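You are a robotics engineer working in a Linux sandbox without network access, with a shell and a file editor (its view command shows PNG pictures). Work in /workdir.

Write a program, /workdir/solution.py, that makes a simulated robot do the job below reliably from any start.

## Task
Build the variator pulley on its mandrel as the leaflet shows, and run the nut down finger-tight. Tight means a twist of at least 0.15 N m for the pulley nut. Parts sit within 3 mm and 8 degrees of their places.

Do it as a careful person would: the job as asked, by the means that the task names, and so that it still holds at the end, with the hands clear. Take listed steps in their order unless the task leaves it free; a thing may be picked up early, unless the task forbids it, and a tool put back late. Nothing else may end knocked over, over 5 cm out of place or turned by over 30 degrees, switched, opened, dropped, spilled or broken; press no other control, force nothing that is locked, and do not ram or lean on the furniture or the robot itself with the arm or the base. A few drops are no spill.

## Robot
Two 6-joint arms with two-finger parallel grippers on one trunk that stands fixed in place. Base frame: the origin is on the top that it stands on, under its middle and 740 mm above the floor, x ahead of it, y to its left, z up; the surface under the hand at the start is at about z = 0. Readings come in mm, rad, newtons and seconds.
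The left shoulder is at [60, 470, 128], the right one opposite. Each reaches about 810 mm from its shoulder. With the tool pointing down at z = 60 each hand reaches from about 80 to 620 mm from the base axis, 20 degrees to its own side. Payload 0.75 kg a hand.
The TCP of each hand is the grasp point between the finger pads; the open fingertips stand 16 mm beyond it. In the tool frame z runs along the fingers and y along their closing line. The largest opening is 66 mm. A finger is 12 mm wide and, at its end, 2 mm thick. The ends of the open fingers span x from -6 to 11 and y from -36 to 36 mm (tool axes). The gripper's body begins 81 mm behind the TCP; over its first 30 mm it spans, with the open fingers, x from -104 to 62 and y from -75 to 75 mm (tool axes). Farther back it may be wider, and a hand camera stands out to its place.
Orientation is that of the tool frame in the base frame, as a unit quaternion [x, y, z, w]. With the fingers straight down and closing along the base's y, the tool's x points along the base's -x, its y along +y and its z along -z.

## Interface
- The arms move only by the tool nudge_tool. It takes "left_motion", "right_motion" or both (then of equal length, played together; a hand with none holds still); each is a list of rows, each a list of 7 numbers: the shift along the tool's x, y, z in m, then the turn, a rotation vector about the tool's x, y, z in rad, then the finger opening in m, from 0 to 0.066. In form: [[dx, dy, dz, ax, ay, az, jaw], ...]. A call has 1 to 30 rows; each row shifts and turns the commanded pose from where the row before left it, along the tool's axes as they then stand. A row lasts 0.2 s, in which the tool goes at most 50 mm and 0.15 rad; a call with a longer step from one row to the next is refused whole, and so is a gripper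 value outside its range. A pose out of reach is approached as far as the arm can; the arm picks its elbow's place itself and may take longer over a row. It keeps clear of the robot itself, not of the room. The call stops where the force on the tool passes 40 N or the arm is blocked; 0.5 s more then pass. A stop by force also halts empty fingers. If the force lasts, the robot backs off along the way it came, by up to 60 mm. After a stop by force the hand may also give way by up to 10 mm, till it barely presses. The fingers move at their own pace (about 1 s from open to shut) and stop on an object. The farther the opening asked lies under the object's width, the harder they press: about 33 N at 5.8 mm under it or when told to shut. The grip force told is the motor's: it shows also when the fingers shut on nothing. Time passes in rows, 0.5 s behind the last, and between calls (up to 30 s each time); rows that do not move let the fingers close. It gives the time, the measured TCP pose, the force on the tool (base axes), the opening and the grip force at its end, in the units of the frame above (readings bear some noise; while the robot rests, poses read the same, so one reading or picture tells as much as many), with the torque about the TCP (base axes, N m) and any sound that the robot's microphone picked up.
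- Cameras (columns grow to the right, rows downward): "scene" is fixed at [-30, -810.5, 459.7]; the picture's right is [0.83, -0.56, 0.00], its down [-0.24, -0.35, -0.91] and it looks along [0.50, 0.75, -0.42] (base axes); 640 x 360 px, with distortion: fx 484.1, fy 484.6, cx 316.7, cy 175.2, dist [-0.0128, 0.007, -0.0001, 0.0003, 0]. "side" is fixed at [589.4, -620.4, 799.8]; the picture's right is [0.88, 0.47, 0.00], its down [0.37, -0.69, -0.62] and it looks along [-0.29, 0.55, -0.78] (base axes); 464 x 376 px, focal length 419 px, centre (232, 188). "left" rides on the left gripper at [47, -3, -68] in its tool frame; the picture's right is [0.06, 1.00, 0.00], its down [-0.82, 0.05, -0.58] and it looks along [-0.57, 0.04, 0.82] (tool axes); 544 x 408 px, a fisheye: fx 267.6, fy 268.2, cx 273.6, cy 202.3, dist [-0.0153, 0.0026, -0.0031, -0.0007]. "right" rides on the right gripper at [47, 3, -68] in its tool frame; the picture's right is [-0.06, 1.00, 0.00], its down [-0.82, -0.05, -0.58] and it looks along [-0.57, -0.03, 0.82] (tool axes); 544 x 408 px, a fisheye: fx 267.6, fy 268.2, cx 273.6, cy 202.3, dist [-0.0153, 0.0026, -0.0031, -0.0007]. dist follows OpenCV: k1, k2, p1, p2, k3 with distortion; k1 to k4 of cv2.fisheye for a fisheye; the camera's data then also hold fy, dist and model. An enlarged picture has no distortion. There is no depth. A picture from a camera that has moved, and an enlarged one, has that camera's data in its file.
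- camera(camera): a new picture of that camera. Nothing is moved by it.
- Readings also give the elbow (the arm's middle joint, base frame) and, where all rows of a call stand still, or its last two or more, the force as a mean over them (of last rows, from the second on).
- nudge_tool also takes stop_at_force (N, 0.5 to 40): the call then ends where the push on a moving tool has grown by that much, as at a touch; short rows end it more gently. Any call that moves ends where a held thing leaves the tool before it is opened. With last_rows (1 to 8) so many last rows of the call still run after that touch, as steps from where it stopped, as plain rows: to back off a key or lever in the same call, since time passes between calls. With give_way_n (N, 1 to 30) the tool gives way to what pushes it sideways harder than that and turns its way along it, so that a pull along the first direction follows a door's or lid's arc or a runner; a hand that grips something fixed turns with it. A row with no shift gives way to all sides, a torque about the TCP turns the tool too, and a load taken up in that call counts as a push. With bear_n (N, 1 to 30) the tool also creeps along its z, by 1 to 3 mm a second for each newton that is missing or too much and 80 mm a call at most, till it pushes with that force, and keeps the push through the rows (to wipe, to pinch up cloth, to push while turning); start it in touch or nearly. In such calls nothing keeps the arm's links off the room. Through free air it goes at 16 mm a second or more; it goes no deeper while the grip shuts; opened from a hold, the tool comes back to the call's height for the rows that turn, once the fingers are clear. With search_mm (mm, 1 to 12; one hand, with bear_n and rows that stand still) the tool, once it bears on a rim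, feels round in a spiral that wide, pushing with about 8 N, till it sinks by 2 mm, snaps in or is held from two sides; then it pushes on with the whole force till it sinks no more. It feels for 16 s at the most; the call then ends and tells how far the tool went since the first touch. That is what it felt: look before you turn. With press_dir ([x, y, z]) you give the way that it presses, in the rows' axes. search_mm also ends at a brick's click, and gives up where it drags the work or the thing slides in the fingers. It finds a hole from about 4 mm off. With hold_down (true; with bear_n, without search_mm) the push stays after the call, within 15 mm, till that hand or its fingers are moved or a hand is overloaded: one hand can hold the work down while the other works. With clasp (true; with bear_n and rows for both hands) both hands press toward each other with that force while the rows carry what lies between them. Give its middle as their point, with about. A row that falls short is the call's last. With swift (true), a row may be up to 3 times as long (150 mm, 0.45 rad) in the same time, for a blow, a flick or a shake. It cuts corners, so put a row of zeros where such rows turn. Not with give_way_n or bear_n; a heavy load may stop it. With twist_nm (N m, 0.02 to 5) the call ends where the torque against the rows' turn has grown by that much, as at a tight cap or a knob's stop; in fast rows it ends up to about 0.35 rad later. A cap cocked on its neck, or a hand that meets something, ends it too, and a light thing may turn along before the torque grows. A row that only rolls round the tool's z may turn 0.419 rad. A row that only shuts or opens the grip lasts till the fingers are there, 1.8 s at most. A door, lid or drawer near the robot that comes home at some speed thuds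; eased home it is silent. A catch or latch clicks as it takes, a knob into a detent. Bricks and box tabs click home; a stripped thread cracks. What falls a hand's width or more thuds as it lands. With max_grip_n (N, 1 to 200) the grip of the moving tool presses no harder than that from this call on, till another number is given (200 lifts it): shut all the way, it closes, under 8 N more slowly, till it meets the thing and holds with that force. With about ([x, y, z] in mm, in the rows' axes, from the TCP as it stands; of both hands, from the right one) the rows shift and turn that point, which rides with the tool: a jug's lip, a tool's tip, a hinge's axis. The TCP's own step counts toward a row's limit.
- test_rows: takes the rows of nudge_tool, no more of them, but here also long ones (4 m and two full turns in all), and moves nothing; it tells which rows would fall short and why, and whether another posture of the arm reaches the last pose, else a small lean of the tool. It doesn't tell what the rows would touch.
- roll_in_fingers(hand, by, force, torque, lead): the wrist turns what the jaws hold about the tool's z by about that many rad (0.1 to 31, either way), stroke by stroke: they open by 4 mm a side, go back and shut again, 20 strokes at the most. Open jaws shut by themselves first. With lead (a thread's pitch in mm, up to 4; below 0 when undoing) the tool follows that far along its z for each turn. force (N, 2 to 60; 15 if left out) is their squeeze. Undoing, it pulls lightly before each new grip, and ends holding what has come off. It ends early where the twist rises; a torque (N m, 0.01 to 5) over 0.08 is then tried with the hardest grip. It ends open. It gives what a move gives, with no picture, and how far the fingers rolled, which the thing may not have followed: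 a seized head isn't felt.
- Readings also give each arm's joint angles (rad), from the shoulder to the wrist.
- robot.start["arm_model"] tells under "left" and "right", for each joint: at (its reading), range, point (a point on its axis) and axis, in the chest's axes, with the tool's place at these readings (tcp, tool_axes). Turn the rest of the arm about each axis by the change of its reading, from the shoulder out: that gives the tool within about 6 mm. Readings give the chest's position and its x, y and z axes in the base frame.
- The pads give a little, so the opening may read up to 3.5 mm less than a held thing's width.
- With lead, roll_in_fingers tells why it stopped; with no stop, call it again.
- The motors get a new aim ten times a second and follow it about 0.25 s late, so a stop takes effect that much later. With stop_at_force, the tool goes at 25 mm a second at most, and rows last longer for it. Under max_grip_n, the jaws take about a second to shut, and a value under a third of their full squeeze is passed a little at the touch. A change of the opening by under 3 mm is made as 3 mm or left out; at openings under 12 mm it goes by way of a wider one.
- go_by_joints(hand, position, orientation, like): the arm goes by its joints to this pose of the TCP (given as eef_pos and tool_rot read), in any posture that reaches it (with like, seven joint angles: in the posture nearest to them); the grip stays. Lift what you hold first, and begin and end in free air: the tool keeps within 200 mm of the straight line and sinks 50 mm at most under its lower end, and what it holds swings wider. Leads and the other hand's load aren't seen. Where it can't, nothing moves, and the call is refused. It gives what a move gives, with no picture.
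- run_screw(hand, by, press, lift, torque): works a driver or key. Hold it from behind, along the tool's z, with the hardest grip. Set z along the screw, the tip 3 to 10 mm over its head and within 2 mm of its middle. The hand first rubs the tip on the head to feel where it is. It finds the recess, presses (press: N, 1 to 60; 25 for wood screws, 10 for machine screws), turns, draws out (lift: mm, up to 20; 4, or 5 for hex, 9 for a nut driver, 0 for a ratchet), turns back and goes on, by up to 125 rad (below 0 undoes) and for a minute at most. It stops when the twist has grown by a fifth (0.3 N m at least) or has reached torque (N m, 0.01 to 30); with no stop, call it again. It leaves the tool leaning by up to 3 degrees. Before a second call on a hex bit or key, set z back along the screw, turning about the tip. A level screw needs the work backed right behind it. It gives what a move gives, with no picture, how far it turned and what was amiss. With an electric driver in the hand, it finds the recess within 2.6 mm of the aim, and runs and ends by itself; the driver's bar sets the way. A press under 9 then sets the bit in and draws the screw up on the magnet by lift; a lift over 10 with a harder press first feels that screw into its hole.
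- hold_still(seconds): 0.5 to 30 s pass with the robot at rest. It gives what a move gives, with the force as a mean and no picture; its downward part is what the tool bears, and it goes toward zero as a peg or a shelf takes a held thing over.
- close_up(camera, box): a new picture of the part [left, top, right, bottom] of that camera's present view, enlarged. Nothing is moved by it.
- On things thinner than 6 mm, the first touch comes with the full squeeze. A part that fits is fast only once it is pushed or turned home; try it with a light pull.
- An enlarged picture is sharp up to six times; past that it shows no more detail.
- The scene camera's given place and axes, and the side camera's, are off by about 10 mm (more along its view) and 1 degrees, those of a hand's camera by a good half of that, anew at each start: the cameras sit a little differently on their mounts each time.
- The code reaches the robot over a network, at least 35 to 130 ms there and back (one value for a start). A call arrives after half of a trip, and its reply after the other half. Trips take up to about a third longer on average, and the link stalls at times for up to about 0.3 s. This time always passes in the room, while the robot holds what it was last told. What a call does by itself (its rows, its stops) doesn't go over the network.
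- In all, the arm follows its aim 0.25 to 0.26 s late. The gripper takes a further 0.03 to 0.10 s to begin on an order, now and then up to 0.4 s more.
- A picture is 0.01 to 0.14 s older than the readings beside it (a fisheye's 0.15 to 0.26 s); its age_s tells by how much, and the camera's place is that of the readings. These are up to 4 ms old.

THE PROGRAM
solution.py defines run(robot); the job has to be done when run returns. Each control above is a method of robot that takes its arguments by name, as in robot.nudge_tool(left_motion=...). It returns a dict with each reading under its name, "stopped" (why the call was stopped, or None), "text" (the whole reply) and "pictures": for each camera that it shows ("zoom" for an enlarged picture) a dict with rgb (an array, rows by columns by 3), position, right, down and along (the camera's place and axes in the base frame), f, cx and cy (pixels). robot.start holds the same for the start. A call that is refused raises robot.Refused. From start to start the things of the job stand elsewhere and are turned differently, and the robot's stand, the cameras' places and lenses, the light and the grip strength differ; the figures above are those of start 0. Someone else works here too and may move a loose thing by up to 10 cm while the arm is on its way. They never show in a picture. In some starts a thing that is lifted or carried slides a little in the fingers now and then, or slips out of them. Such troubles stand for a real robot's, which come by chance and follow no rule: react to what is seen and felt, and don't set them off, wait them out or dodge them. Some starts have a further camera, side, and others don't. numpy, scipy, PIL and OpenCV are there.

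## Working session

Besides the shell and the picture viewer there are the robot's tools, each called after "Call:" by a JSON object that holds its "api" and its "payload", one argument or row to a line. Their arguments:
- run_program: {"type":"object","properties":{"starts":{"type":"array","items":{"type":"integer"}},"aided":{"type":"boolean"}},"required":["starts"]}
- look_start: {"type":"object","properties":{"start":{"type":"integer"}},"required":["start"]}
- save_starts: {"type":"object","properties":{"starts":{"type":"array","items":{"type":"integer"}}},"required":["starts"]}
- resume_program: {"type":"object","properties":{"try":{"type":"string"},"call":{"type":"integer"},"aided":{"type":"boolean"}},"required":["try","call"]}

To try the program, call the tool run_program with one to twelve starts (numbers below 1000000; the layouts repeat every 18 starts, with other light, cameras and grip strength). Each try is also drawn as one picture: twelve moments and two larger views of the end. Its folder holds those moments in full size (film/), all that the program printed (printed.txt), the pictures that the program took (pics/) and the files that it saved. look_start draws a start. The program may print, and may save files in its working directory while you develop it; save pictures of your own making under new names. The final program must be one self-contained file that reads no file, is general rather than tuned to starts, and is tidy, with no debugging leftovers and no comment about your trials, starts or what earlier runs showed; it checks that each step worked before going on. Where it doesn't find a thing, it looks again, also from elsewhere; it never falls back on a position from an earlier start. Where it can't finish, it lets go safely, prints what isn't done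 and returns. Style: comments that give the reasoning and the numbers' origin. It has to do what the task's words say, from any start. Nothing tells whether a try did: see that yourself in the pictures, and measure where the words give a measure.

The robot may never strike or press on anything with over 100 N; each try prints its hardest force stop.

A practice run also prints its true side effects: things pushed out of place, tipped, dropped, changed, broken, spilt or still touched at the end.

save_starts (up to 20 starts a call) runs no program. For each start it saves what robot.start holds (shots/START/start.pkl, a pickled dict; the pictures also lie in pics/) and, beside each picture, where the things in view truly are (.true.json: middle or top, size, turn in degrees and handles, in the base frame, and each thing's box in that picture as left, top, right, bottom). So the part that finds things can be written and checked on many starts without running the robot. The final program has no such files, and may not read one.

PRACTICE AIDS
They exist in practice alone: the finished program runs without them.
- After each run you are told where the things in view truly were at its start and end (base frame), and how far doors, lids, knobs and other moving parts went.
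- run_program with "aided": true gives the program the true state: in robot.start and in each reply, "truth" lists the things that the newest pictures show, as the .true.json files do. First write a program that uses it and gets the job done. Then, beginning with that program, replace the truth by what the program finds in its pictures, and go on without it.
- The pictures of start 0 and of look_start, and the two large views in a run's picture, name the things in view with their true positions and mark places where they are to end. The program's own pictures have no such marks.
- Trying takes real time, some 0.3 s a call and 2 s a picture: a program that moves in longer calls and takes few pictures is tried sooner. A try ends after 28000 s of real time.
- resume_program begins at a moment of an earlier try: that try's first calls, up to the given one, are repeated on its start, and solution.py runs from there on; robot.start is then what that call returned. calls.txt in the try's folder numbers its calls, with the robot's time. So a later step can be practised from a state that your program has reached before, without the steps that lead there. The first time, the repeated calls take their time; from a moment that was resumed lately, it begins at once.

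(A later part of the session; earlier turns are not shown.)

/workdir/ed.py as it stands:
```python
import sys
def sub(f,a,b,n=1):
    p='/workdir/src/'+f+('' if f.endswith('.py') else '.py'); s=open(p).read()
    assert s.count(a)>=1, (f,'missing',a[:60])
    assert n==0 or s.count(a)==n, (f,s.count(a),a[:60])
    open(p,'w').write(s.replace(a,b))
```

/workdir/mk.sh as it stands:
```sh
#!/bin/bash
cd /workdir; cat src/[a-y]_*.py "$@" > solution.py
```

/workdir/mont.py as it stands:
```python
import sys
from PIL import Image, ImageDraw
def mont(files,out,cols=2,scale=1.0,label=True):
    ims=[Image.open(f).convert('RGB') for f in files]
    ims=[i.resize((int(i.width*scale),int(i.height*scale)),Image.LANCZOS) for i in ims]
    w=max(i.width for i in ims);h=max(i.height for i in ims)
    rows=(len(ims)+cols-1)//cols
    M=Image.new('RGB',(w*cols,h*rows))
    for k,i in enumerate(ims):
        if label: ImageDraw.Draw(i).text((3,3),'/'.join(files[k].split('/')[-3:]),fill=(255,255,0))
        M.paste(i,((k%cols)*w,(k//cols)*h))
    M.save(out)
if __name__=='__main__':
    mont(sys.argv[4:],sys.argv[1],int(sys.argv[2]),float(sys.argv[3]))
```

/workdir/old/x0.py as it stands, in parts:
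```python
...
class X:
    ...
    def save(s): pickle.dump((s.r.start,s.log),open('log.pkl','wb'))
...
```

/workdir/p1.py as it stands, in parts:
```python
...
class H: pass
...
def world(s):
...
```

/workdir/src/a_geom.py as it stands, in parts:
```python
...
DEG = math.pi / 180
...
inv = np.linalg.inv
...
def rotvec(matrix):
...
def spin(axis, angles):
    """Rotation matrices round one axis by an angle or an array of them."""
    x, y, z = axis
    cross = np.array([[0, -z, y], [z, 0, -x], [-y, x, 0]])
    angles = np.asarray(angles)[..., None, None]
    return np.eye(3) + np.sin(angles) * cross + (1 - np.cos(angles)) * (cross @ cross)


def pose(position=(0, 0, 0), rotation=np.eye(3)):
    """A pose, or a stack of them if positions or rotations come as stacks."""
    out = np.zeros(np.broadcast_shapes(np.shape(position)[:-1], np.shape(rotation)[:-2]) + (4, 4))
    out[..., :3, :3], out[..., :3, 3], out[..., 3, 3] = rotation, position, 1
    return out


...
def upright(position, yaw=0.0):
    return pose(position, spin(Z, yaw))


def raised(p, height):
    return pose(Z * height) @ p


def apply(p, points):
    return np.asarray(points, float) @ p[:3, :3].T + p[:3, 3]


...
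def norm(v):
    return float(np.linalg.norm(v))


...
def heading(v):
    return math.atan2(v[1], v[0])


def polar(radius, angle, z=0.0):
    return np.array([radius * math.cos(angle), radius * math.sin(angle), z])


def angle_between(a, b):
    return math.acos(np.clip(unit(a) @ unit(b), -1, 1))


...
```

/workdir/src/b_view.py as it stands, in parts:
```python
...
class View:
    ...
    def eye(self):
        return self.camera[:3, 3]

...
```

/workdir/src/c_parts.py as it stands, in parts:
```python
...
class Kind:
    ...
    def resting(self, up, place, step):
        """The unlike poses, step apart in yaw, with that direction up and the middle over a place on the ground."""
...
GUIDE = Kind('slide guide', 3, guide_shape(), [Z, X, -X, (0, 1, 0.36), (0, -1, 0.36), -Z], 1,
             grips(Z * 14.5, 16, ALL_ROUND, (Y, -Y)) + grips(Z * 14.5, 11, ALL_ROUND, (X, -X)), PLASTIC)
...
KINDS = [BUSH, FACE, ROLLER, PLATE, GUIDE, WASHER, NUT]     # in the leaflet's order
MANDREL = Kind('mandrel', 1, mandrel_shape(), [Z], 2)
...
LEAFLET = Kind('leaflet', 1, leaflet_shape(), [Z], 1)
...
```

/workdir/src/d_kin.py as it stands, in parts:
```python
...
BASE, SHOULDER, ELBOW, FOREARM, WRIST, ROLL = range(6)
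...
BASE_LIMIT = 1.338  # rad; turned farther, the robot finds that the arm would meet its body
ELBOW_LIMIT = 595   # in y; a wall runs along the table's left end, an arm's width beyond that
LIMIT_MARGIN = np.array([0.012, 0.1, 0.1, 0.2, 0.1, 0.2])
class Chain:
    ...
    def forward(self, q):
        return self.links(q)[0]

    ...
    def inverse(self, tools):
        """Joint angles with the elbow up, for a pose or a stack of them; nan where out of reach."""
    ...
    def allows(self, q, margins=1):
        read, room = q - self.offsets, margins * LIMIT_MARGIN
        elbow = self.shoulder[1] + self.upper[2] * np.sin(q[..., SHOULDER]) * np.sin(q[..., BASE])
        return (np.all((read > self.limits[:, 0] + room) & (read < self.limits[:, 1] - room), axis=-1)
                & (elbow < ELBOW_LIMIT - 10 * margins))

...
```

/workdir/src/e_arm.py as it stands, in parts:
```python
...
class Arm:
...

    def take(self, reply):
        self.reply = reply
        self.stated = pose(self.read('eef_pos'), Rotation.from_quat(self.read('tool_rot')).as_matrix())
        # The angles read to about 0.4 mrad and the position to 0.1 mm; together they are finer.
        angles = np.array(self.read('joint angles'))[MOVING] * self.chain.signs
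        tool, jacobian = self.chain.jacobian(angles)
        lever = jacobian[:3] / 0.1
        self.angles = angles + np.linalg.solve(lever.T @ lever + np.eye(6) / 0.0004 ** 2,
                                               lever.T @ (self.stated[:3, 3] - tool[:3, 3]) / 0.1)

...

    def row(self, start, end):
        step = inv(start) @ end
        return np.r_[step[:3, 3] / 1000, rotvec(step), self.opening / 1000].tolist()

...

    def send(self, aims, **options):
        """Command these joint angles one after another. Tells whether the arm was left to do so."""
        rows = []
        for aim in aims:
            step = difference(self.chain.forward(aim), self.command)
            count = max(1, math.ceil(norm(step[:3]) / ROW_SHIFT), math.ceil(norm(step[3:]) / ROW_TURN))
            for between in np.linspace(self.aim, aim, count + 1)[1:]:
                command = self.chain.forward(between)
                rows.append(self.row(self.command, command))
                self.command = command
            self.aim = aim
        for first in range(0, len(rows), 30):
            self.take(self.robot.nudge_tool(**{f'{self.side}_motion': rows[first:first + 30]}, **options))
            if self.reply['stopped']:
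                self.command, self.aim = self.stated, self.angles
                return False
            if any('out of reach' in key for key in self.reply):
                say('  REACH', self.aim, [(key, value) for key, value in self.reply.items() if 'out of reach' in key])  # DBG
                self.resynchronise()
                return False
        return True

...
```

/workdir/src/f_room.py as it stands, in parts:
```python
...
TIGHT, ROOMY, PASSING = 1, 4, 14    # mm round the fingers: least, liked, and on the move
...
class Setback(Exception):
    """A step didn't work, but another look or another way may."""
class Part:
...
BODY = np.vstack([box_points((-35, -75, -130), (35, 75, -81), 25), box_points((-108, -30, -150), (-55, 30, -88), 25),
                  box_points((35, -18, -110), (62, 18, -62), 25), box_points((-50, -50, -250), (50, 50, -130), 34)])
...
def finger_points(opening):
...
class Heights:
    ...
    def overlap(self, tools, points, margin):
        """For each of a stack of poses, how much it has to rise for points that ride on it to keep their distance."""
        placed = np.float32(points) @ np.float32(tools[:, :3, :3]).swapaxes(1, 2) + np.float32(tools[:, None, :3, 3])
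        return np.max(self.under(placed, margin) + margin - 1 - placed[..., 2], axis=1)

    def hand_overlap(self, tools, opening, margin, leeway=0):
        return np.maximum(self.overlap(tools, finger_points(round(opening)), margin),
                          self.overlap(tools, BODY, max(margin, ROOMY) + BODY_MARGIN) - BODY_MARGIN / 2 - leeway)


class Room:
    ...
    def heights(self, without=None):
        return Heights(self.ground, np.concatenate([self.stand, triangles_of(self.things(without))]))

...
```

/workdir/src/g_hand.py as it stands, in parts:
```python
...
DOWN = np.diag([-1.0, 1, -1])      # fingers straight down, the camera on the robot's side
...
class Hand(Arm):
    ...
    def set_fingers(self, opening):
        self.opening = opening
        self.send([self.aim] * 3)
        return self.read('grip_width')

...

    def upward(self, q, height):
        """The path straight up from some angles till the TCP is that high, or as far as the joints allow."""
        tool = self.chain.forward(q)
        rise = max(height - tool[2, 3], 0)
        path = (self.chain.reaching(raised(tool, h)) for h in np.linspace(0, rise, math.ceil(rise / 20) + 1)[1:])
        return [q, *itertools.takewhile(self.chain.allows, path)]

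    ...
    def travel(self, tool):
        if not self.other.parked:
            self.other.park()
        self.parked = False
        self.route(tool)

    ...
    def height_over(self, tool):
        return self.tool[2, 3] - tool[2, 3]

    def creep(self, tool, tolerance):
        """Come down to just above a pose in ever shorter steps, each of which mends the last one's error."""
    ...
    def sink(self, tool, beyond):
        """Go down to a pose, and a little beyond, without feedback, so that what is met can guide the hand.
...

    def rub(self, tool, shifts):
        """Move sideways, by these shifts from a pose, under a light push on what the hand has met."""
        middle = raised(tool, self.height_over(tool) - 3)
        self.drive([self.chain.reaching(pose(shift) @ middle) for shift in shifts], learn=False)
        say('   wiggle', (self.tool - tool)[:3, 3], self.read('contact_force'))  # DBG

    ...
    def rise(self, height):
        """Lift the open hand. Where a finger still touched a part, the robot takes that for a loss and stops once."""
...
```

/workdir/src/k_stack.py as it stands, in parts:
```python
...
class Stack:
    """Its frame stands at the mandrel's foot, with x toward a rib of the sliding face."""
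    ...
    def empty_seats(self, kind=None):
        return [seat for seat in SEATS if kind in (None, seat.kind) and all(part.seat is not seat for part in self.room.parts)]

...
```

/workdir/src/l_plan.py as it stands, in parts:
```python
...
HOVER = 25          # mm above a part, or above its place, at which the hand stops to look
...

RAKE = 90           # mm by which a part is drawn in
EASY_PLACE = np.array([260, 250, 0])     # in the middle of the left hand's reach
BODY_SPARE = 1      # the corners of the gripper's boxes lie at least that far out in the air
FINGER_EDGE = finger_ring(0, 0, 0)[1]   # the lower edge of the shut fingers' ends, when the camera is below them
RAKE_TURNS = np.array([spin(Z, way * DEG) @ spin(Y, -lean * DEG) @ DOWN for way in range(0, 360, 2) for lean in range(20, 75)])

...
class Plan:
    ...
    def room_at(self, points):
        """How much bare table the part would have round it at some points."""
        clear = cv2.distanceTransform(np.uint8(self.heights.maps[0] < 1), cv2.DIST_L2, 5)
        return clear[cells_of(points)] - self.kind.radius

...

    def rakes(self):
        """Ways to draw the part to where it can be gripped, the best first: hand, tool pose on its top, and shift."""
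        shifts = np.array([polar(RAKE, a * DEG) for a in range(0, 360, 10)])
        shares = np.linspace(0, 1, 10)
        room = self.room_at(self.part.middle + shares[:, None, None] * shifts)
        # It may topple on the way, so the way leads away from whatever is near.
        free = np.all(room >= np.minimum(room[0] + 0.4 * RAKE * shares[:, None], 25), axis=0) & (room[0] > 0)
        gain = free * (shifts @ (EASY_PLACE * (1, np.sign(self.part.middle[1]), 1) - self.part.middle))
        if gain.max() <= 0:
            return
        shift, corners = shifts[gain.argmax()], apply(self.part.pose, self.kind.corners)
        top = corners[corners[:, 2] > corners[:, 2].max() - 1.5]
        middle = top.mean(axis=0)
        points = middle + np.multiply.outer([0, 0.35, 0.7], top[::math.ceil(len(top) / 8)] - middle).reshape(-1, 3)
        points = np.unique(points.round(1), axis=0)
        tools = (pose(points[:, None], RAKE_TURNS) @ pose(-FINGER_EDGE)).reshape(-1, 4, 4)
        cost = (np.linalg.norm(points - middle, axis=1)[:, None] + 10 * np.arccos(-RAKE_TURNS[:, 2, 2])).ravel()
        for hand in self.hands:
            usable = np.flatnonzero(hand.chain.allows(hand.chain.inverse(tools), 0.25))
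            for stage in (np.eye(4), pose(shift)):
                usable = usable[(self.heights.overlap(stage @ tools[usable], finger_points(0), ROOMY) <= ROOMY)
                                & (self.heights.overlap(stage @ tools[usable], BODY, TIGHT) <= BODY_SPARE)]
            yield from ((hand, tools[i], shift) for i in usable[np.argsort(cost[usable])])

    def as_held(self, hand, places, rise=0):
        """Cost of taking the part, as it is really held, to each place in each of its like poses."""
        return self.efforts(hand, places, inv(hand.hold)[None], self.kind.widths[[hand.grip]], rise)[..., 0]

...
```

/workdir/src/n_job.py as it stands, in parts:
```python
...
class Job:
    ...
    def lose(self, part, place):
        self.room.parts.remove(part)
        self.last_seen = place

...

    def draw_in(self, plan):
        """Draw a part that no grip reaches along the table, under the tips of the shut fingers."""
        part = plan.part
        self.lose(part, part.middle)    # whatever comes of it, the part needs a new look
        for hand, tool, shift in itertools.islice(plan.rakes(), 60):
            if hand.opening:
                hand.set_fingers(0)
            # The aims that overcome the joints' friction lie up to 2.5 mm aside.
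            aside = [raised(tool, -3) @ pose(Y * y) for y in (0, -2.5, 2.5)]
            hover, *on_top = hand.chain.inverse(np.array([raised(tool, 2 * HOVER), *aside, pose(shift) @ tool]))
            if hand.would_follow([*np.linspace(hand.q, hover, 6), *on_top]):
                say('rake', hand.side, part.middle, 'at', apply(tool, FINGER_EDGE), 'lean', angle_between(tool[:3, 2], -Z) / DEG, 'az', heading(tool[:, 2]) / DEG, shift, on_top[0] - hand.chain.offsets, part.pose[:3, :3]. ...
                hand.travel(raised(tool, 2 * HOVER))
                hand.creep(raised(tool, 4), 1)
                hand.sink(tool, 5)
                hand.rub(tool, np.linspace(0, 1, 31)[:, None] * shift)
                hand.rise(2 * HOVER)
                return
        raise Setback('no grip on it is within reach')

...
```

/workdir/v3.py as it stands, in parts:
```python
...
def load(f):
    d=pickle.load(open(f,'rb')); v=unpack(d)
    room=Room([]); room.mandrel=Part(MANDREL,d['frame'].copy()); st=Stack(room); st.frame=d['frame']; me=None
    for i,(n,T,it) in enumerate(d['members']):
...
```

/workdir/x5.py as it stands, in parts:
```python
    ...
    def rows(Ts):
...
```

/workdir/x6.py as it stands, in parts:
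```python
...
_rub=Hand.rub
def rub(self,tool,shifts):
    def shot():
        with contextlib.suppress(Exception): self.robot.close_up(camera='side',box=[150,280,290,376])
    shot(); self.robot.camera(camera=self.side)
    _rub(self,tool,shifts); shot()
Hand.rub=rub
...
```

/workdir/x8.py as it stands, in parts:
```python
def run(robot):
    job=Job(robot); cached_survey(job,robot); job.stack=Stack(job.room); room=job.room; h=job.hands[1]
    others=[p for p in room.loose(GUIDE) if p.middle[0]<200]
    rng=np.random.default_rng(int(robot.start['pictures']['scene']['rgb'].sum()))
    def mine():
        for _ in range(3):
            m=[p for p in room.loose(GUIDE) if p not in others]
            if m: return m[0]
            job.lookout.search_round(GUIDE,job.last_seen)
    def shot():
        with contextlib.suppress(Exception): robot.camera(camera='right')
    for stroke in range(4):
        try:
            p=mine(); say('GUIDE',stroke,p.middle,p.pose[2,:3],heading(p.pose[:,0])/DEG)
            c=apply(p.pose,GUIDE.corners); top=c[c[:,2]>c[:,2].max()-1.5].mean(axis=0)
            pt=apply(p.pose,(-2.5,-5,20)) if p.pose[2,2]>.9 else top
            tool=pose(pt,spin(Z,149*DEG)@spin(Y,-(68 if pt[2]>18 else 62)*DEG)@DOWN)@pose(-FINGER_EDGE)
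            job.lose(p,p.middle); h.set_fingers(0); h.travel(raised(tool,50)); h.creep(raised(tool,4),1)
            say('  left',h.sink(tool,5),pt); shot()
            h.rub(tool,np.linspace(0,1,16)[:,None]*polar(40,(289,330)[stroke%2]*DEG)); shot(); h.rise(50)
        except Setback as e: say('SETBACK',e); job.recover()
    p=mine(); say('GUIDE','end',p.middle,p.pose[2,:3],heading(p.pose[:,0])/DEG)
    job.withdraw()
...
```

```bash
cd /workdir && for s in 25 61; do grep -v "creep\|\[k\|firm\|colour\|hover\|hold" runs/040_start$s/out.txt | cut -c1-170 | head -50; done
```

```text
GUIDE 0 [ 341.657 -211.972    9.742] [0.001 0.005 1.   ] 96.08244040342619
SETBACK there is no clear way
examine [ 342. -214.    0.] 18 [('slide guide', 0.84, 145), ('slide guide', 0.84, 145), ('slide guide', 0.75, 101)]
GUIDE 1 [ 340.241 -211.387   13.204] [-0.001  0.034  0.999] 95.254933461301
SETBACK there is no clear way
examine [ 342. -214.    0.] 18 [('slide guide', 0.84, 144), ('slide guide', 0.84, 144), ('slide guide', 0.71, 76)]
GUIDE 2 [ 339.951 -211.619   13.267] [-0.     0.035  0.999] 95.3140770481599
SETBACK there is no clear way
examine [ 342. -214.    0.] 18 [('slide guide', 0.83, 144), ('slide guide', 0.83, 143), ('slide guide', 0.74, 100)]
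GUIDE 3 [ 340.104 -211.954   13.18 ] [-0.003  0.035  0.999] 95.28887682653205
SETBACK there is no clear way
examine [ 342. -214.    0.] 18 [('slide guide', 0.84, 145), ('slide guide', 0.84, 145), ('slide guide', 0.74, 100)]
GUIDE end [ 340.056 -211.682   13.277] [-0.001  0.034  0.999] 95.19472319264017
GUIDE 0 [ 342.388 -212.135    9.513] [-0.001  0.     1.   ] 96.80589888804663
SETBACK there is no clear way
examine [ 342. -212.    0.] 16 [('slide guide', 0.8, 119), ('slide guide', 0.8, 119), ('slide guide', 0.65, 82)]
GUIDE 1 [ 342.728 -212.857   10.414] [-0.006 -0.006  1.   ] 95.57082411472729
SETBACK there is no clear way
examine [ 344. -212.    0.] 18 [('slide guide', 0.79, 99), ('slide guide', 0.79, 99), ('slide guide', 0.62, 64)]
GUIDE 2 [ 342.712 -212.435    9.958] [-0.015 -0.001  1.   ] 95.94271738782487
SETBACK there is no clear way
examine [ 344. -212.    0.] 18 [('slide guide', 0.79, 100), ('slide guide', 0.79, 100), ('slide guide', 0.61, 60)]
GUIDE 3 [ 342.223 -212.065   10.155] [-0.01  -0.002  1.   ] 95.84163753542138
SETBACK there is no clear way
examine [ 344. -212.    0.] 18 [('slide guide', 0.81, 105), ('slide guide', 0.81, 104), ('slide guide', 0.61, 61)]
GUIDE end [ 342.751 -212.494    9.865] [-0.008 -0.001  1.   ] 95.96233641183656
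```

```bash
cd /workdir && cat p1.py | head -40; cat > /tmp/v8.py <<'E'
import sys; sys.path.insert(0,'/workdir')
from p1 import *
hands,room=world(7); h=hands[1]
for az in range(0,360,20):
    tool=pose((346,-212,20),spin(Z,az*DEG)@spin(Y,-68*DEG)@DOWN)@pose(-FINGER_EDGE)
    q=h.chain.inverse(tool); print(az,q,h.chain.allows(q),h.chain.allows(h.chain.inverse(raised(tool,50))))
E
OMP_NUM_THREADS=1 python3 /tmp/v8.py
```

```text
from dev import *
import time,sys
NAME={'steel bush':BUSH,'sliding pulley face':FACE,'ramp plate':PLATE,'roller weight':ROLLER,'slide guide':GUIDE,'thick washer':WASHER,'pulley nut':NUT}
class H: pass
def truth(s):
    T={}
    for f in glob.glob(f'shots/{s}/pics/*.true.json'):
        d=json.load(open(f))
        if isinstance(d,dict): d=d.get('things',d)
        for t in d: T[(t['name'],tuple(t['centre']))]=t
    return list(T.values())
def world(s):
    st=pickle.load(open(f'shots/{s}/start.pkl','rb')); hands=[]
    for side in('left','right'):
        h=H(); h.side=side; h.chain=Chain(st,side); h.failures=[]; h.parked=False; hands.append(h)
    room=Room([h.chain for h in hands]); T=truth(s)
    R=np.array([t['centre'] for t in T if t['name']=='roller weight']); c=np.array([np.median(R[:,0]),R[:,1].mean(),0])
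    c=np.round((c-(10,-15,0))/50)*50+(10,-15,0) if s!=0 else np.array([310,-315,0.]); c[0]=(np.round((np.mean(R[:,0])-10)/50))*50+10; m=c+(80,205,0); room.mandrel=Part(MANDREL,upright(m))
    def rect(x0,x1,y0,y1,z): room.ground[int(x0-CORNER[0]):int(x1-CORNER[0]),int(y0-CORNER[1]):int(y1-CORNER[1])]=z
    rect(c[0]-45,c[0]+45,c[1]-78,c[1]+78,8); room.add_tray(upright(m+(27.5,-220,0))); rect(m[0]-65,m[0]+65,m[1]-75,m[1]+75,9.6); rect(620,840,-690,690,600)
    for t in T:
        p=np.array(t['centre'],float); g=p*(1,1,0)+Z*t['foot_top_z'][0]
        if t['name']=='leaflet': room.leaflet=Part(LEAFLET,upright(p*(1,1,0),(t['yaw']+90)*DEG)@pose(-X*96)); continue
        k=NAME[t['name']]
        if k is ROLLER: P=pose(p,spin(Z,AX)@spin(Y,-90*DEG))
        elif t['tilt'] in(90,180): 
            P=k.resting(-Z if t['tilt']==180 else X,g,7)[0]; P=turned(Z*(t['yaw']+90)*DEG,p)@P
        else: P=upright(g,t['yaw']*DEG)
        room.parts.append(Part(k,P))
    return hands,room
AX=0
if __name__=='__main__':
  for s in map(int,sys.argv[1:]):
    hands,room=world(s); stack=Stack(room); out=[]; t0=time.time(); tm=0
    for seat in SEATS:
        o=seat.kind.name.split()[-1]+':'
        for n in range(5):
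            t1=time.time()
            plans=[Plan(hands,room,p,stack.frame@seat.pose,seat.entry) for p in room.loose(seat.kind)]
            G=[p.first_grip(False) for p in plans]
0 [ 1.24  0.36  2.4  -1.73  1.09  2.74] True True
20 [ 1.08  0.28  2.61 -2.32  1.01  2.94] False True
40 [ 0.77  0.25  2.7  -3.06  1.    3.13] False False
60 [ 0.44  0.27  2.64  2.46  1.   -2.99] False True
80 [ 0.25  0.34  2.45  1.84  1.07 -2.78] True True
100 [ 0.2   0.45  2.2   1.4   1.22 -2.61] True True
120 [ 0.22  0.57  1.92  1.11  1.44 -2.52] True True
140 [ 0.29  0.71  1.63  0.89  1.68 -2.49] True True
160 [ 0.38  0.84  1.35  0.72  1.92 -2.52] True True
180 [ 0.49  0.97  1.08  0.55  2.15 -2.62] False False
200 [ 0.6   1.08  0.86  0.33  2.35 -2.81] False False
220 [ 0.72  1.13  0.76  0.03  2.44 -3.11] False False
240 [ 0.84  1.1   0.83 -0.28  2.38  2.86] False False
260 [ 0.95  1.    1.03 -0.51  2.2   2.65] False False
280 [ 1.06  0.87  1.29 -0.69  1.97  2.54] True True
300 [ 1.16  0.74  1.57 -0.86  1.73  2.49] True True
320 [ 1.23  0.6   1.86 -1.06  1.48  2.51] True True
340 [ 1.27  0.47  2.14 -1.33  1.26  2.59] True True
```

```bash
cd /workdir && sed -i 's/spin(Z,149\*DEG)/spin(Z,118*DEG)/; s/(289,330)/(270,298)/' x8.py && ./mk.sh x1.py x8.py && cat > /tmp/v8.py <<'E'
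import sys; sys.path.insert(0,'/workdir')
from p1 import *
hands,room=world(7); h=hands[1]
d=pickle.load(open(glob.glob('states/*.pkl')[0],'rb')); room.ground=d['ground']; H=room.heights(); print(np.argmax(room.ground[700:,400]>100)+450)
for az in range(100,160,6):
    tool=pose((346,-212,20),spin(Z,az*DEG)@spin(Y,-68*DEG)@DOWN)@pose(-FINGER_EDGE)
    print(az,H.hand_overlap(raised(tool,50)[None],0,ROOMY),H.hand_overlap(raised(tool,200)[None],0,ROOMY))
E
OMP_NUM_THREADS=1 python3 /tmp/v8.py
```

```text
598
100 [-41.33] [-191.33]
106 [-41.33] [-191.33]
112 [-41.33] [-191.33]
118 [-41.33] [-191.33]
124 [-41.33] [-191.33]
130 [-41.33] [-191.33]
136 [-41.33] [-191.33]
142 [477.12] [327.12]
148 [477.12] [327.12]
154 [477.12] [327.12]
```

Call:
{"api": "run_program", "payload": {
  "starts": [25,61]
}}

```text
start 25: the program ran to its end; ended at 145 s after 76 calls; force stops 0; side effects: none; picture: runs/041_start25/film.png
truly, at the start (base frame, mm): steel bush middle [332.0, 207.0, 17.0], turned -57.0 degrees; sliding pulley face middle [208.0, 309.0, 19.0], turned 175.0 degrees; ramp plate middle [377.0, 472.0, 5.0], turned 92.0 degrees; roller weight middle [141.0, -70.0, 17.0], turned -90.0 degrees; roller weight middle [141.0, -115.0, 17.0], turned -90.0 degrees; roller weight middle [141.0, -160.0, 17.0], turned -90.0 degrees; roller weight middle [179.0, -70.0, 17.0], turned -90.0 degrees; roller weight middle [179.0, -115.0, 17.0], turned -90.0 degrees; roller weight middle [179.0, -160.0, 17.0], turned -90.0 degrees; slide guide middle [106.0, 79.0, 10.0], turned 28.0 degrees; slide guide middle [346.0, -212.0, 10.0], turned 96.0 degrees; slide guide middle [-45.0, -60.0, 10.0], turned 108.0 degrees; thick washer middle [267.0, -194.0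, 18.0], turned -90.0 degrees; pulley nut middle [327.0, -40.0, 7.0], turned -60.0 degrees; leaflet middle [471.0, 30.0, 133.0], turned -89.0 degrees
truly, at the end (base frame, mm): steel bush middle [332.0, 207.0, 17.0], turned -57.0 degrees; sliding pulley face middle [208.0, 309.0, 19.0], turned 175.0 degrees; ramp plate middle [377.0, 472.0, 5.0], turned 92.0 degrees; roller weight middle [141.0, -70.0, 17.0], turned -90.0 degrees; roller weight middle [141.0, -115.0, 17.0], turned -90.0 degrees; roller weight middle [141.0, -160.0, 17.0], turned -90.0 degrees; roller weight middle [179.0, -70.0, 17.0], turned -90.0 degrees; roller weight middle [179.0, -115.0, 17.0], turned -90.0 degrees; roller weight middle [179.0, -160.0, 17.0], turned -90.0 degrees; slide guide middle [106.0, 79.0, 10.0], turned 28.0 degrees; slide guide middle [373.0, -297.0, 6.0], turned -63.0 degrees; slide guide middle [-45.0, -60.0, 10.0], turned 108.0 degrees; thick washer middle [267.0, -194.0, 18.0], turned -90.0 degrees; pulley nut middle [327.0, -40.0, 7.0], turned -60.0 degrees

start 61: the program ran to its end; ended at 134 s after 74 calls; force stops 0; side effects: none; picture: runs/041_start61/film.png
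truly, at the start (base frame, mm): steel bush middle [332.0, 207.0, 17.0], turned -57.0 degrees; sliding pulley face middle [208.0, 309.0, 19.0], turned 175.0 degrees; ramp plate middle [377.0, 472.0, 5.0], turned 92.0 degrees; roller weight middle [141.0, -70.0, 17.0], turned -90.0 degrees; roller weight middle [141.0, -115.0, 17.0], turned -90.0 degrees; roller weight middle [141.0, -160.0, 17.0], turned -90.0 degrees; roller weight middle [179.0, -70.0, 17.0], turned -90.0 degrees; roller weight middle [179.0, -115.0, 17.0], turned -90.0 degrees; roller weight middle [179.0, -160.0, 17.0], turned -90.0 degrees; slide guide middle [106.0, 79.0, 10.0], turned 28.0 degrees; slide guide middle [346.0, -212.0, 10.0], turned 96.0 degrees; slide guide middle [-45.0, -60.0, 10.0], turned 108.0 degrees; thick washer middle [267.0, -194.0, 18.0], turned -90.0 degrees; pulley nut middle [327.0, -40.0, 7.0], turned -60.0 degrees; leaflet middle [471.0, 30.0, 133.0], turned -89.0 degrees
truly, at the end (base frame, mm): steel bush middle [332.0, 207.0, 17.0], turned -57.0 degrees; sliding pulley face middle [208.0, 309.0, 19.0], turned 175.0 degrees; ramp plate middle [377.0, 472.0, 5.0], turned 92.0 degrees; roller weight middle [141.0, -70.0, 17.0], turned -90.0 degrees; roller weight middle [141.0, -115.0, 17.0], turned -90.0 degrees; roller weight middle [141.0, -160.0, 17.0], turned -90.0 degrees; roller weight middle [179.0, -70.0, 17.0], turned -90.0 degrees; roller weight middle [179.0, -115.0, 17.0], turned -90.0 degrees; roller weight middle [179.0, -160.0, 17.0], turned -90.0 degrees; slide guide middle [106.0, 79.0, 10.0], turned 28.0 degrees; slide guide middle [391.0, -334.0, 6.0], turned -74.0 degrees; slide guide middle [-45.0, -60.0, 10.0], turned 108.0 degrees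; thick washer middle [267.0, -194.0, 18.0], turned -90.0 degrees; pulley nut middle [327.0, -40.0, 7.0], turned -60.0 degrees
```

```bash
cd /workdir && for s in 25 61; do grep -v "creep\|\[k\|firm\|colour\|hover\|hold" runs/041_start$s/out.txt | cut -c1-170 | head -50; done
```

```text
GUIDE 0 [ 341.657 -211.972    9.742] [0.001 0.005 1.   ] 96.08244040342619
   sink 2.3 [0.951 0.52  2.649] [1.9, -0.1, 3.9]
   sink -2.7 [ 3.385  0.566 -0.889] [-5.6, -0.9, 4.9]
   sink -5.0 [ 4.714  0.3   -1.746] [-2.5, -0.7, 6.7]
  left -1.7461580546320548 [ 346.949 -213.929   19.713]
   wiggle [  2.266 -39.3    -4.982] [6.1, 1.0, -5.9]
examine [ 346. -224.    0.] 22 [('slide guide', 0.77, 129), ('slide guide', 0.77, 129), ('slide guide', 0.77, 129)]
GUIDE 1 [ 344.023 -222.037    4.512] [ 1.     0.008 -0.006] -13.804416757373875
   sink 2.8 [-0.836  0.842  3.062] [-7.0, -2.2, 3.1]
   sink -2.2 [0.468 2.167 0.75 ] [-5.9, -1.4, 7.2]
   sink -5.0 [1.453 3.253 0.508] [-5.7, -2.5, 9.2]
  left 0.5082005190050154 [ 344.068 -222.027   10.012]
   wiggle [ 19.308 -34.194  -2.383] [-8.2, 0.3, 2.6]
examine [ 346. -224.    0.] 22 [('slide guide', 0.76, 125), ('slide guide', 0.76, 124), ('slide guide', 0.7, 91)]
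GUIDE 2 [ 343.987 -222.279    4.695] [ 1.     0.007 -0.005] -13.227606432221862
   sink 2.5 [0.385 0.294 1.963] [0.0, -0.1, 2.7]
   sink -2.5 [0.721 1.492 0.497] [1.1, 0.8, 6.7]
   sink -5.0 [1.249 1.884 0.142] [1.0, 0.7, 10.1]
  left 0.14198127874758626 [ 344.023 -222.267   10.195]
   wiggle [  0.272 -38.32   -1.48 ] [8.0, 2.8, -3.8]
examine [ 348. -264.    0.] 22 [('slide guide', 0.76, 127), ('slide guide', 0.76, 126), ('slide guide', 0.7, 91)]
GUIDE 3 [ 346.606 -262.698    4.328] [ 1.     0.008 -0.006] -7.562028944211584
   sink 3.0 [-0.4    0.013  2.595] [0.5, -1.3, 2.7]
   sink -2.0 [-0.932  1.457 -1.061] [-1.5, -0.2, 5.9]
   sink -5.0 [-0.921  1.74  -1.398] [-1.8, -1.4, 11.0]
  left -1.3982507236946944 [ 346.649 -262.683    9.828]
   wiggle [ 19.205 -31.383  -1.492] [-8.7, 1.1, 7.7]
examine [ 372. -298.    0.] 22 [('slide guide', 0.69, 112), ('slide guide', 0.69, 112), ('slide guide', 0.67, 89)]
examine [ 372. -298.    0.] 22 [('slide guide', 0.71, 116), ('slide guide', 0.71, 116), ('slide guide', 0.67, 90)]
GUIDE end [ 368.481 -297.678    3.658] [1.    0.005 0.007] 80.8912054668279
GUIDE 0 [ 342.388 -212.135    9.513] [-0.001  0.     1.   ] 96.80589888804663
   sink 1.2 [-0.425  0.464  1.796] [-7.0, -1.7, 3.6]
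   sink -3.8 [1.299 1.716 0.484] [-5.6, -2.1, 8.7]
  left 0.4843003677383777 [ 347.651 -214.014   19.514]
   wiggle [  1.205 -39.938  -2.73 ] [7.7, 1.6, -7.2]
examine [ 344. -222.    0.] 16 [('slide guide', 0.76, 124), ('slide guide', 0.75, 123), ('slide guide', 0.7, 91)]
GUIDE 1 [ 341.854 -222.055    4.807] [ 1.     0.005 -0.006] -29.826343756808306
   sink -0.8 [0.302 0.7   0.972] [-0.1, -0.2, 4.8]
   sink -5.0 [ 0.666  1.321 -0.956] [-0.6, -2.0, 9.1]
  left -0.9563443958108309 [ 341.885 -222.054   10.307]
   wiggle [ 18.466 -33.859  -1.453] [-7.8, 1.3, 5.0]
examine [ 364. -260.    0.] 20 [('slide guide', 0.76, 126), ('slide guide', 0.76, 125), ('slide guide', 0.69, 89)]
GUIDE 2 [ 362.512 -258.104    4.783] [ 1.     0.005 -0.007] -38.91391332729294
   sink -0.2 [ 0.03  -0.898 -0.198] [0.7, -1.1, 3.2]
   sink -5.0 [ 0.412 -0.242 -1.147] [-1.2, -1.7, 9.3]
  left -1.1469242157441748 [ 362.541 -258.11    10.283]
   wiggle [  1.102 -39.358  -1.149] [6.3, 1.8, -4.7]
examine [ 366. -300.    0.] 22 [('slide guide', 0.72, 122), ('slide guide', 0.72, 122), ('slide guide', 0.68, 91)]
GUIDE 3 [ 365.449 -298.653    4.614] [ 1.    -0.004 -0.003] -126.86088523494443
   sink 2.1 [ 0.29  -0.184  2.538] [1.1, 0.0, 2.9]
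   sink -2.9 [ 0.111 -0.143 -0.393] [2.1, -1.1, 4.3]
   sink -5.0 [ 0.415  0.753 -1.118] [-0.7, -0.5, 8.8]
  left -1.1183033832762206 [ 365.425 -298.652   10.114]
   wiggle [ 20.65  -34.151  -1.371] [-8.0, 1.1, 3.8]
examine [ 388. -336.    0.] 22 [('slide guide', 0.73, 125), ('slide guide', 0.73, 125), ('slide guide', 0.67, 90)]
GUIDE end [ 387.971 -334.252    4.268] [ 1.    -0.003 -0.004] -109.04229345793208
```

```bash
cd /workdir && for s in 7 25 43 61; do grep -v "\[k\|firm\|colour\|hover\|hold\|examine" runs/036_start$s/out.txt | cut -c1-200 | grep -B12 -A2 "wiggle" | head -24; done; ls runs/036_start7/pics
```

```text
sight left 0.83 [-0.922  0.955 -0.87   0.155  0.45  -0.178]
tray 0.69 (0.7716239445356239, 337.80616558288204) (0.4352295991686649, 32.02370564431634) [  23.164 -221.305   -1.046] -0.4990885956727904
survey [array([ 342.832, -211.45 ,    9.96 ]), array([99.861, 79.798, 10.747]), array([-50.063, -60.55 ,  10.589])] [ 0.489  0.416 -0.433 -1.044  1.389  2.787]
GUIDE [-50.063 -60.55   10.589] [0.006 0.001 1.   ] inf
rake right [-50.063 -60.55   10.589] at [-43.5 -62.6  20.6] lean 70.0000000000417 az 156.0 [ 30.782 -84.572   0.   ] [ 1.325  0.477  2.167  1.574  1.155 -2.657] [-0.301 -0.954  0.003  0.954 -0.301 -0.
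   creep 44.2 1.63
   creep 19.8 0.14
   creep 9.0 0.37
   creep 4.0 0.27
   creep 2.5 0.58
   sink 1.5 [-0.04  -0.35   1.108] [0.9, 2.0, 1.1]
   sink -3.0 [0.558 0.666 0.737] [-0.2, -6.6, 6.1]
   wiggle [ 31.805 -83.435   2.458] [1.1, 6.0, -6.8]
GUIDE [-49.588 -60.551  11.153] [0.012 0.001 1.   ] inf
rake right [-49.588 -60.551  11.153] at [-46.3 -61.7  21.1] lean 70.0000000000417 az 160.0 [ 30.782 -84.572   0.   ] [ 1.328  0.499  2.111  1.503  1.19  -2.623] [-0.297 -0.955  0.005  0.955 -0.297 -0.
000_left.json
000_left.png
000_right.json
000_right.png
000_scene.json
000_scene.png
000_side.json
000_side.png
006_zoom.json
006_zoom.png
008_zoom.json
008_zoom.png
012_zoom.json
012_zoom.png
014_zoom.json
014_zoom.png
017_left.json
017_left.png
019_left.json
019_left.png
021_left.json
021_left.png
024_left.json
024_left.png
028_right.json
028_right.png
031_right.json
031_right.png
033_right.json
033_right.png
035_right.json
035_right.png
039_zoom.json
039_zoom.png
041_zoom.json
041_zoom.png
045_zoom.json
045_zoom.png
048_zoom.json
048_zoom.png
052_zoom.json
052_zoom.png
056_zoom.json
056_zoom.png
059_zoom.json
059_zoom.png
063_zoom.json
063_zoom.png
067_zoom.json
067_zoom.png
071_zoom.json
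071_zoom.png
074_zoom.json
074_zoom.png
076_zoom.json
076_zoom.png
079_zoom.json
079_zoom.png
084_zoom.json
084_zoom.png
086_zoom.json
086_zoom.png
088_zoom.json
088_zoom.png
091_zoom.json
091_zoom.png
093_zoom.json
093_zoom.png
096_zoom.json
096_zoom.png
098_zoom.json
098_zoom.png
100_zoom.json
100_zoom.png
104_zoom.json
104_zoom.png
106_zoom.json
106_zoom.png
110_zoom.json
110_zoom.png
113_zoom.json
113_zoom.png
118_zoom.json
118_zoom.png
133_zoom.json
133_zoom.png
134_right.json
134_right.png
138_zoom.json
138_zoom.png
143_right.json
143_right.png
146_zoom.json
146_zoom.png
162_right.json
162_right.png
164_zoom.json
164_zoom.png
```

```bash
cd /workdir/runs/036_start7/pics && python3 ../../../mont.py /tmp/m.png 3 0.9 133_zoom.png 134_right.png 138_zoom.png && python3 -c "
from PIL import Image
a=Image.open('134_right.png'); print(a.size); b=a.crop((190,130,370,290)).resize((900,800),Image.BICUBIC); m=Image.open('/tmp/m.png'); W=Image.new('RGB',(max(m.width,900),m.height+800)); W.paste(m,(0,0)); W.paste(b,(0,m.height)); W.save('/tmp/m.png')"
```

```text
(544, 408)
```

View /tmp/m.png

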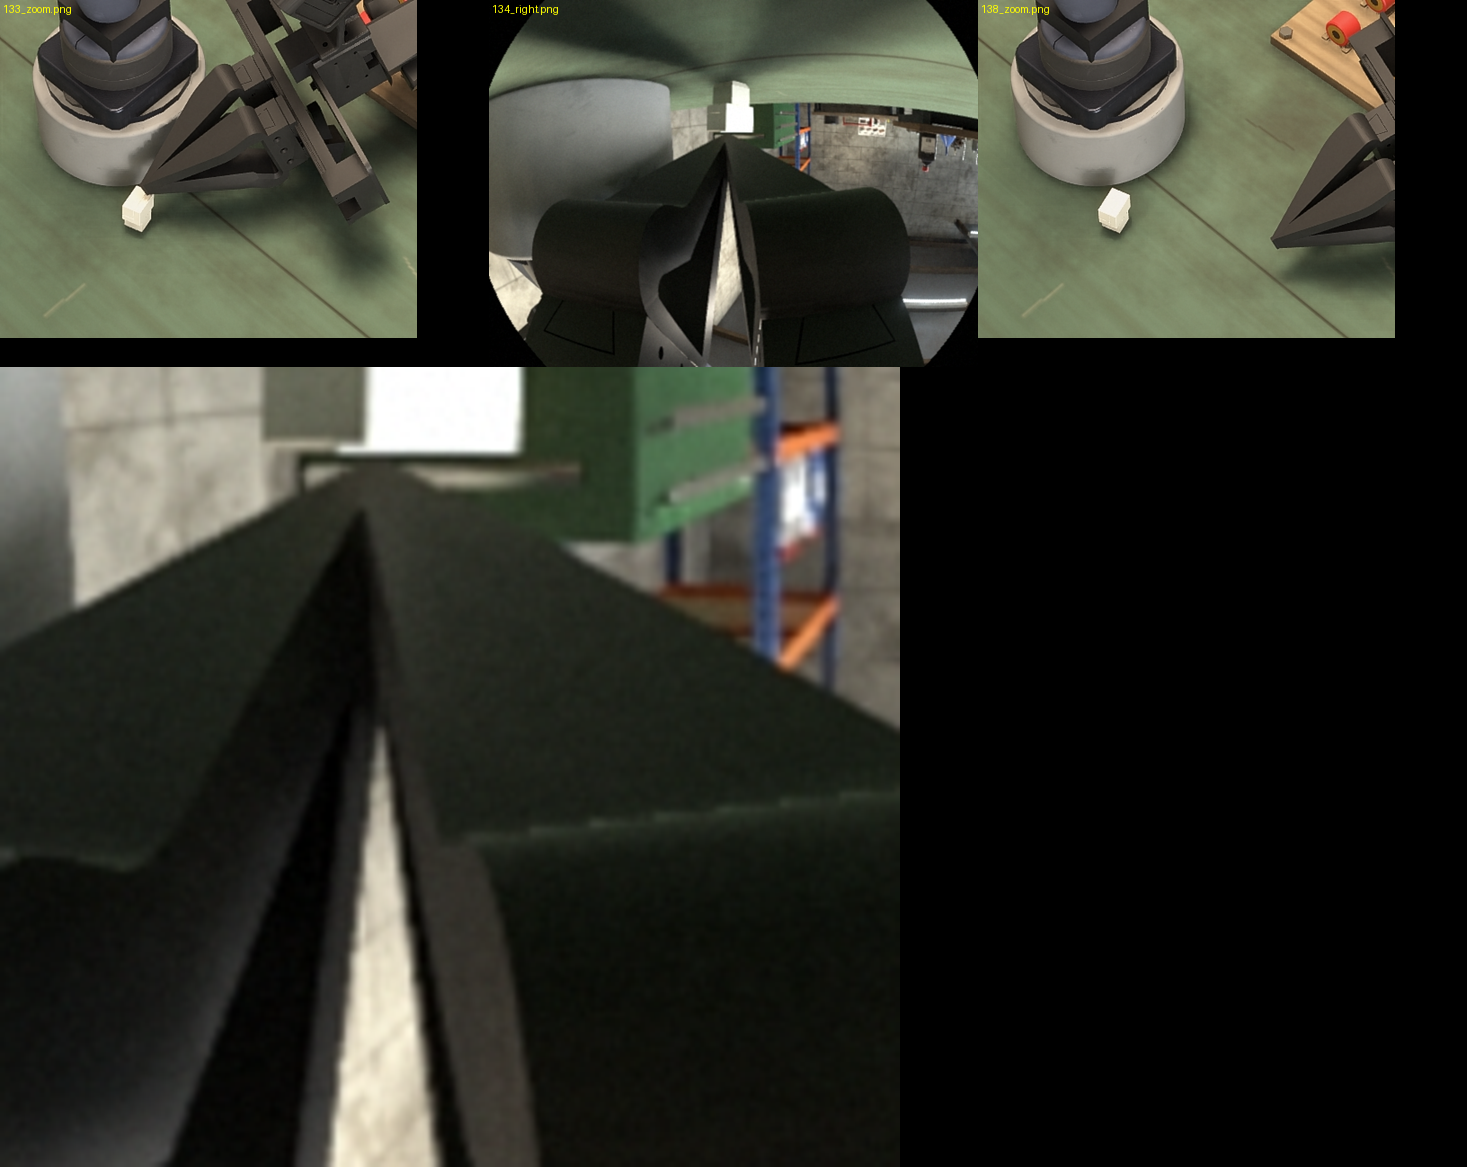

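```bash
cd /workdir && python3 - <<'E'
from ed import sub
import re
s=open('src/l_plan.py').read()
a=s.index("    def rakes(self):"); b=s.index("    def as_held(")
s=s[:a]+'''    def rake(self):
        """The surest way to draw the part to where it can be gripped: hand, tool pose on its top, and shift."""
        shifts = np.array([polar(RAKE, a * DEG) for a in range(0, 360, 10)])
        room = self.room_at(self.part.middle + np.linspace(0, 1, 10)[:, None, None] * shifts)
        free = np.all(room > min(room[0, 0] - 4, 10), axis=0)       # it may topple on the way
        gain = free * (shifts @ (EASY_PLACE * (1, np.sign(self.part.middle[1]), 1) - self.part.middle))
        shift, corners = shifts[gain.argmax()], apply(self.part.pose, self.kind.corners)
        top = corners[corners[:, 2] > corners[:, 2].max() - 1.5]
        rim, middle = cv2.convexHull(np.float32(top[:, :2])), top.mean(axis=0)
        points = middle + [polar(r, a * DEG) for r in (0.1, 2, 4, 5.5, 7) for a in range(0, 360, 20)]
        insets = np.array([cv2.pointPolygonTest(rim, point[:2], True) for point in points])
        options = []
        for hand, (point, inset) in itertools.product(self.hands, zip(points, insets)):
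            if gain.max() > 0 and inset > min(insets.max() - 0.5, 1):
                tools = pose(point, RAKE_TURNS) @ pose(-FINGER_EDGE)
                tools = tools[hand.chain.allows(hand.chain.inverse(tools), 0)]
                for stage in (np.eye(4), pose(shift)):
                    tools = tools[(self.heights.overlap(stage @ tools, finger_points(0), ROOMY) <= ROOMY)
                                  & (self.heights.overlap(stage @ tools, BODY, TIGHT) <= BODY_SPARE)]
                options += [(min(hand.leeway(tool), inset) - 0.3 * tool[2, 2], hand, tool) for tool in tools[::len(tools) // 40 + 1]]
        if not options:
            raise Setback('no grip on it is within reach')
        say('  margin', max(o[0] for o in options), len(options))  # DBG
        return *max(options, key=lambda option: option[0])[1:], shift

'''+s[b:]
s=s.replace("RAKE = 90  ","RAKE = 60  ").replace("BODY_SPARE = 1 ","BODY_SPARE = 4 ").replace("for way in range(0, 360, 2) for lean in range(20, 75)])","for way in range(0, 360, 2) for lean in range(30, 75)])")
open('src/l_plan.py','w').write(s)

s=open('src/n_job.py').read()
a=s.index("    def draw_in(self, plan):"); b=s.index("    def take(")
s=s[:a]+'''    def draw_in(self, plan):
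        """Draw a part that no grip reaches along the table, under the tips of the shut fingers."""
        self.lose(plan.part, plan.part.middle)      # whatever comes of it, the part needs a new look
        hand, tool, shift = plan.rake()
        say('rake', hand.side, plan.part.middle, 'at', apply(tool, FINGER_EDGE), 'lean', angle_between(tool[:3, 2], -Z) / DEG, 'az', heading(tool[:, 2]) / DEG, shift, hand.chain.inverse(tool) - hand.chain.offsets, hand.leeway(tool))  # DBG
        hand.set_fingers(0)
        hand.travel(pose(0.2 * shift + Z * HOVER) @ tool)
        hand.creep(raised(tool, 4), 1)
        hand.sink(tool, 5)
        hand.rub(tool, np.linspace(0, 1, 25)[1:, None] * shift, push=7)
        hand.rise(2 * HOVER)

'''+s[b:]
open('src/n_job.py','w').write(s)

sub('g_hand','''    def rub(self, tool, shifts):
        """Move sideways, by these shifts from a pose, under a light push on what the hand has met."""
        middle = raised(tool, self.height_over(tool) - 3)
''','''    def rub(self, tool, shifts, push=3):
        """Move sideways, by these shifts from a pose, and aim so many mm into what the hand has met."""
        middle = raised(tool, self.height_over(tool) - push)
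''')
sub('g_hand','''    def upward(self, q, height):''','''    def leeway(self, tool):
        """By how many mm the shut fingers could be off a pose, before the robot keeps the arm off its own body."""
        read = self.chain.inverse(tool) - self.chain.offsets
        from_pole = np.linalg.norm(apply(self.chain.forward(read), finger_points(0))[:, :2], axis=1).min() - POLE_ZONE
        return min(from_pole, (BASE_LIMIT - abs(read[BASE])) * norm((tool[:3, 3] - self.chain.shoulder)[:2]))

    def upward(self, q, height):''')
sub('d_kin','''ELBOW_LIMIT =''','''POLE_ZONE = 56.5    # mm from the base axis; it lets no finger come nearer
ELBOW_LIMIT =''')
s=open('src/e_arm.py').read()
a=s.index("    def row(self"); b=s.index("    def send(")
s=s[:a]+s[b:]
s=s.replace('''                rows.append(self.row(self.command, command))
                self.command = command
''','''                row, self.command = inv(self.command) @ command, command
                rows.append(np.r_[row[:3, 3] / 1000, rotvec(row), self.opening / 1000].tolist())
''')
open('src/e_arm.py','w').write(s)
s=open('x6.py').read().replace("def rub(self,tool,shifts):","def rub(self,tool,shifts,**k):").replace("_rub(self,tool,shifts)","_rub(self,tool,shifts,**k)").replace("range(5)","range(14)")
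open('x6.py','w').write(s)
E
cat > /tmp/v7.py <<'E'
import sys; sys.path.insert(0,'/workdir')
from p1 import *
say=print
import dev; dev.say=print
hands,room=world(7); stack=Stack(room)
for h in hands: h.leeway=Hand.leeway.__get__(h)
K={k.name:k for k in KINDS+[MANDREL,LEAFLET]}
for f in glob.glob('states/*.pkl'):
    d=pickle.load(open(f,'rb')); hands[1].chain.offsets=d['hands'][1][2]; room.ground=d['ground']; room.mandrel,room.leaflet,*room.parts=[Part(K[n],P) for n,P in d['things']]
    g=[p for p in room.parts if p.middle[0]<0][0]; seat=stack.empty_seats(GUIDE)[0]
    for P in (g.pose,GUIDE.resting(X,g.middle*(1,1,0)+polar(10,-.5),1)[2],GUIDE.resting(GUIDE.rests[3],g.middle*(1,1,0)+polar(10,-.5),1)[1],upright((200,-300,0))):
        g.pose=P; t=time.time()
        plan=Plan(hands,room,g,stack.frame@seat.pose,seat.entry)
        h,T,s=plan.rake()
        print(g.middle,'%.1fs'%(time.time()-t),h.side,apply(T,FINGER_EDGE)-g.middle,round(heading(T[:,2])/DEG),round(angle_between(T[:3,2],-Z)/DEG),round(heading(s)/DEG),h.leeway(T))
E
OMP_NUM_THREADS=1 python3 /tmp/v7.py
```

```text
  margin -2.406048302406495 80
[-49.16 -60.99  10.91] 2.0s right [ 0.77 -4.   10.  ] 158 70 -30 -2.508654345404196
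  margin 3.2973032402702733 62
[-40.39 -65.78   5.5 ] 2.8s right [ 5.35 -4.48  5.5 ] 156 64 -30 3.16579189623355
  margin 0.13612511947830294 665
[-40.39 -65.78   7.54] 1.3s right [ 5.69 -3.53 10.91] 156 62 -30 1.285704759025721
  margin 5.742443119182207 3296
[ 200. -300.   10.] 35.3s right [ 0.02  0.1  10.  ] 174 30 30 167.40800071128257
  margin -2.81971112681549 81
[-49.31 -60.74  10.58] 2.0s right [ 0.75 -4.   10.  ] 158 70 -30 -2.9223171698131907
  margin 2.833225564941471 25
[-40.53 -65.53   5.5 ] 2.9s right [ 5.35 -4.48  5.5 ] 156 64 -30 2.7017142209047478
  margin 0.13612511947830294 631
[-40.53 -65.53   7.54] 1.5s right [ 5.59 -3.71 10.91] 156 62 -30 0.9513900067781821
  margin 5.742443119182207 3296
[ 200. -300.   10.] 26.8s right [ 0.02  0.1  10.  ] 164 30 30 177.28796947044435
  margin -2.681249593744879 63
[-50.06 -60.55  10.59] 1.8s right [ 0.72 -4.   10.  ] 158 70 -30 -2.7838556367425795
  margin 2.9325804848115515 20
[-41.29 -65.34   5.5 ] 2.5s right [ 5.35 -4.48  5.5 ] 156 64 -30 2.8010691407748283
  margin 0.13612348535130425 578
[-41.29 -65.34   7.54] 1.3s right [ 5.69 -3.53 10.91] 156 62 -30 0.4850029139879748
  margin 5.742443119182207 3294
[ 200. -300.   10.] 33.5s right [ 0.02  0.1  10.  ] 174 30 30 167.61708245861223
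  margin -5.72413460938552 84
[-51.07 -63.19   9.28] 1.9s right [ 3.88  1.49 10.  ] 156 69 -30 -5.83164499424911
  margin 3.8336057297418464 55
[-42.29 -67.98   5.5 ] 2.7s right [ 5.35 -4.48  5.5 ] 156 64 -30 3.984407355186896
  margin 0.14072451306026654 760
[-42.29 -67.98   7.54] 1.4s right [ 5.69 -3.53 10.91] 158 61 -30 0.3211983496728976
  margin 5.742443119182207 3294
[ 200. -300.   10.] 32.5s right [-0.02 -0.1  10.  ] -108 30 30 77.5206053038731
```

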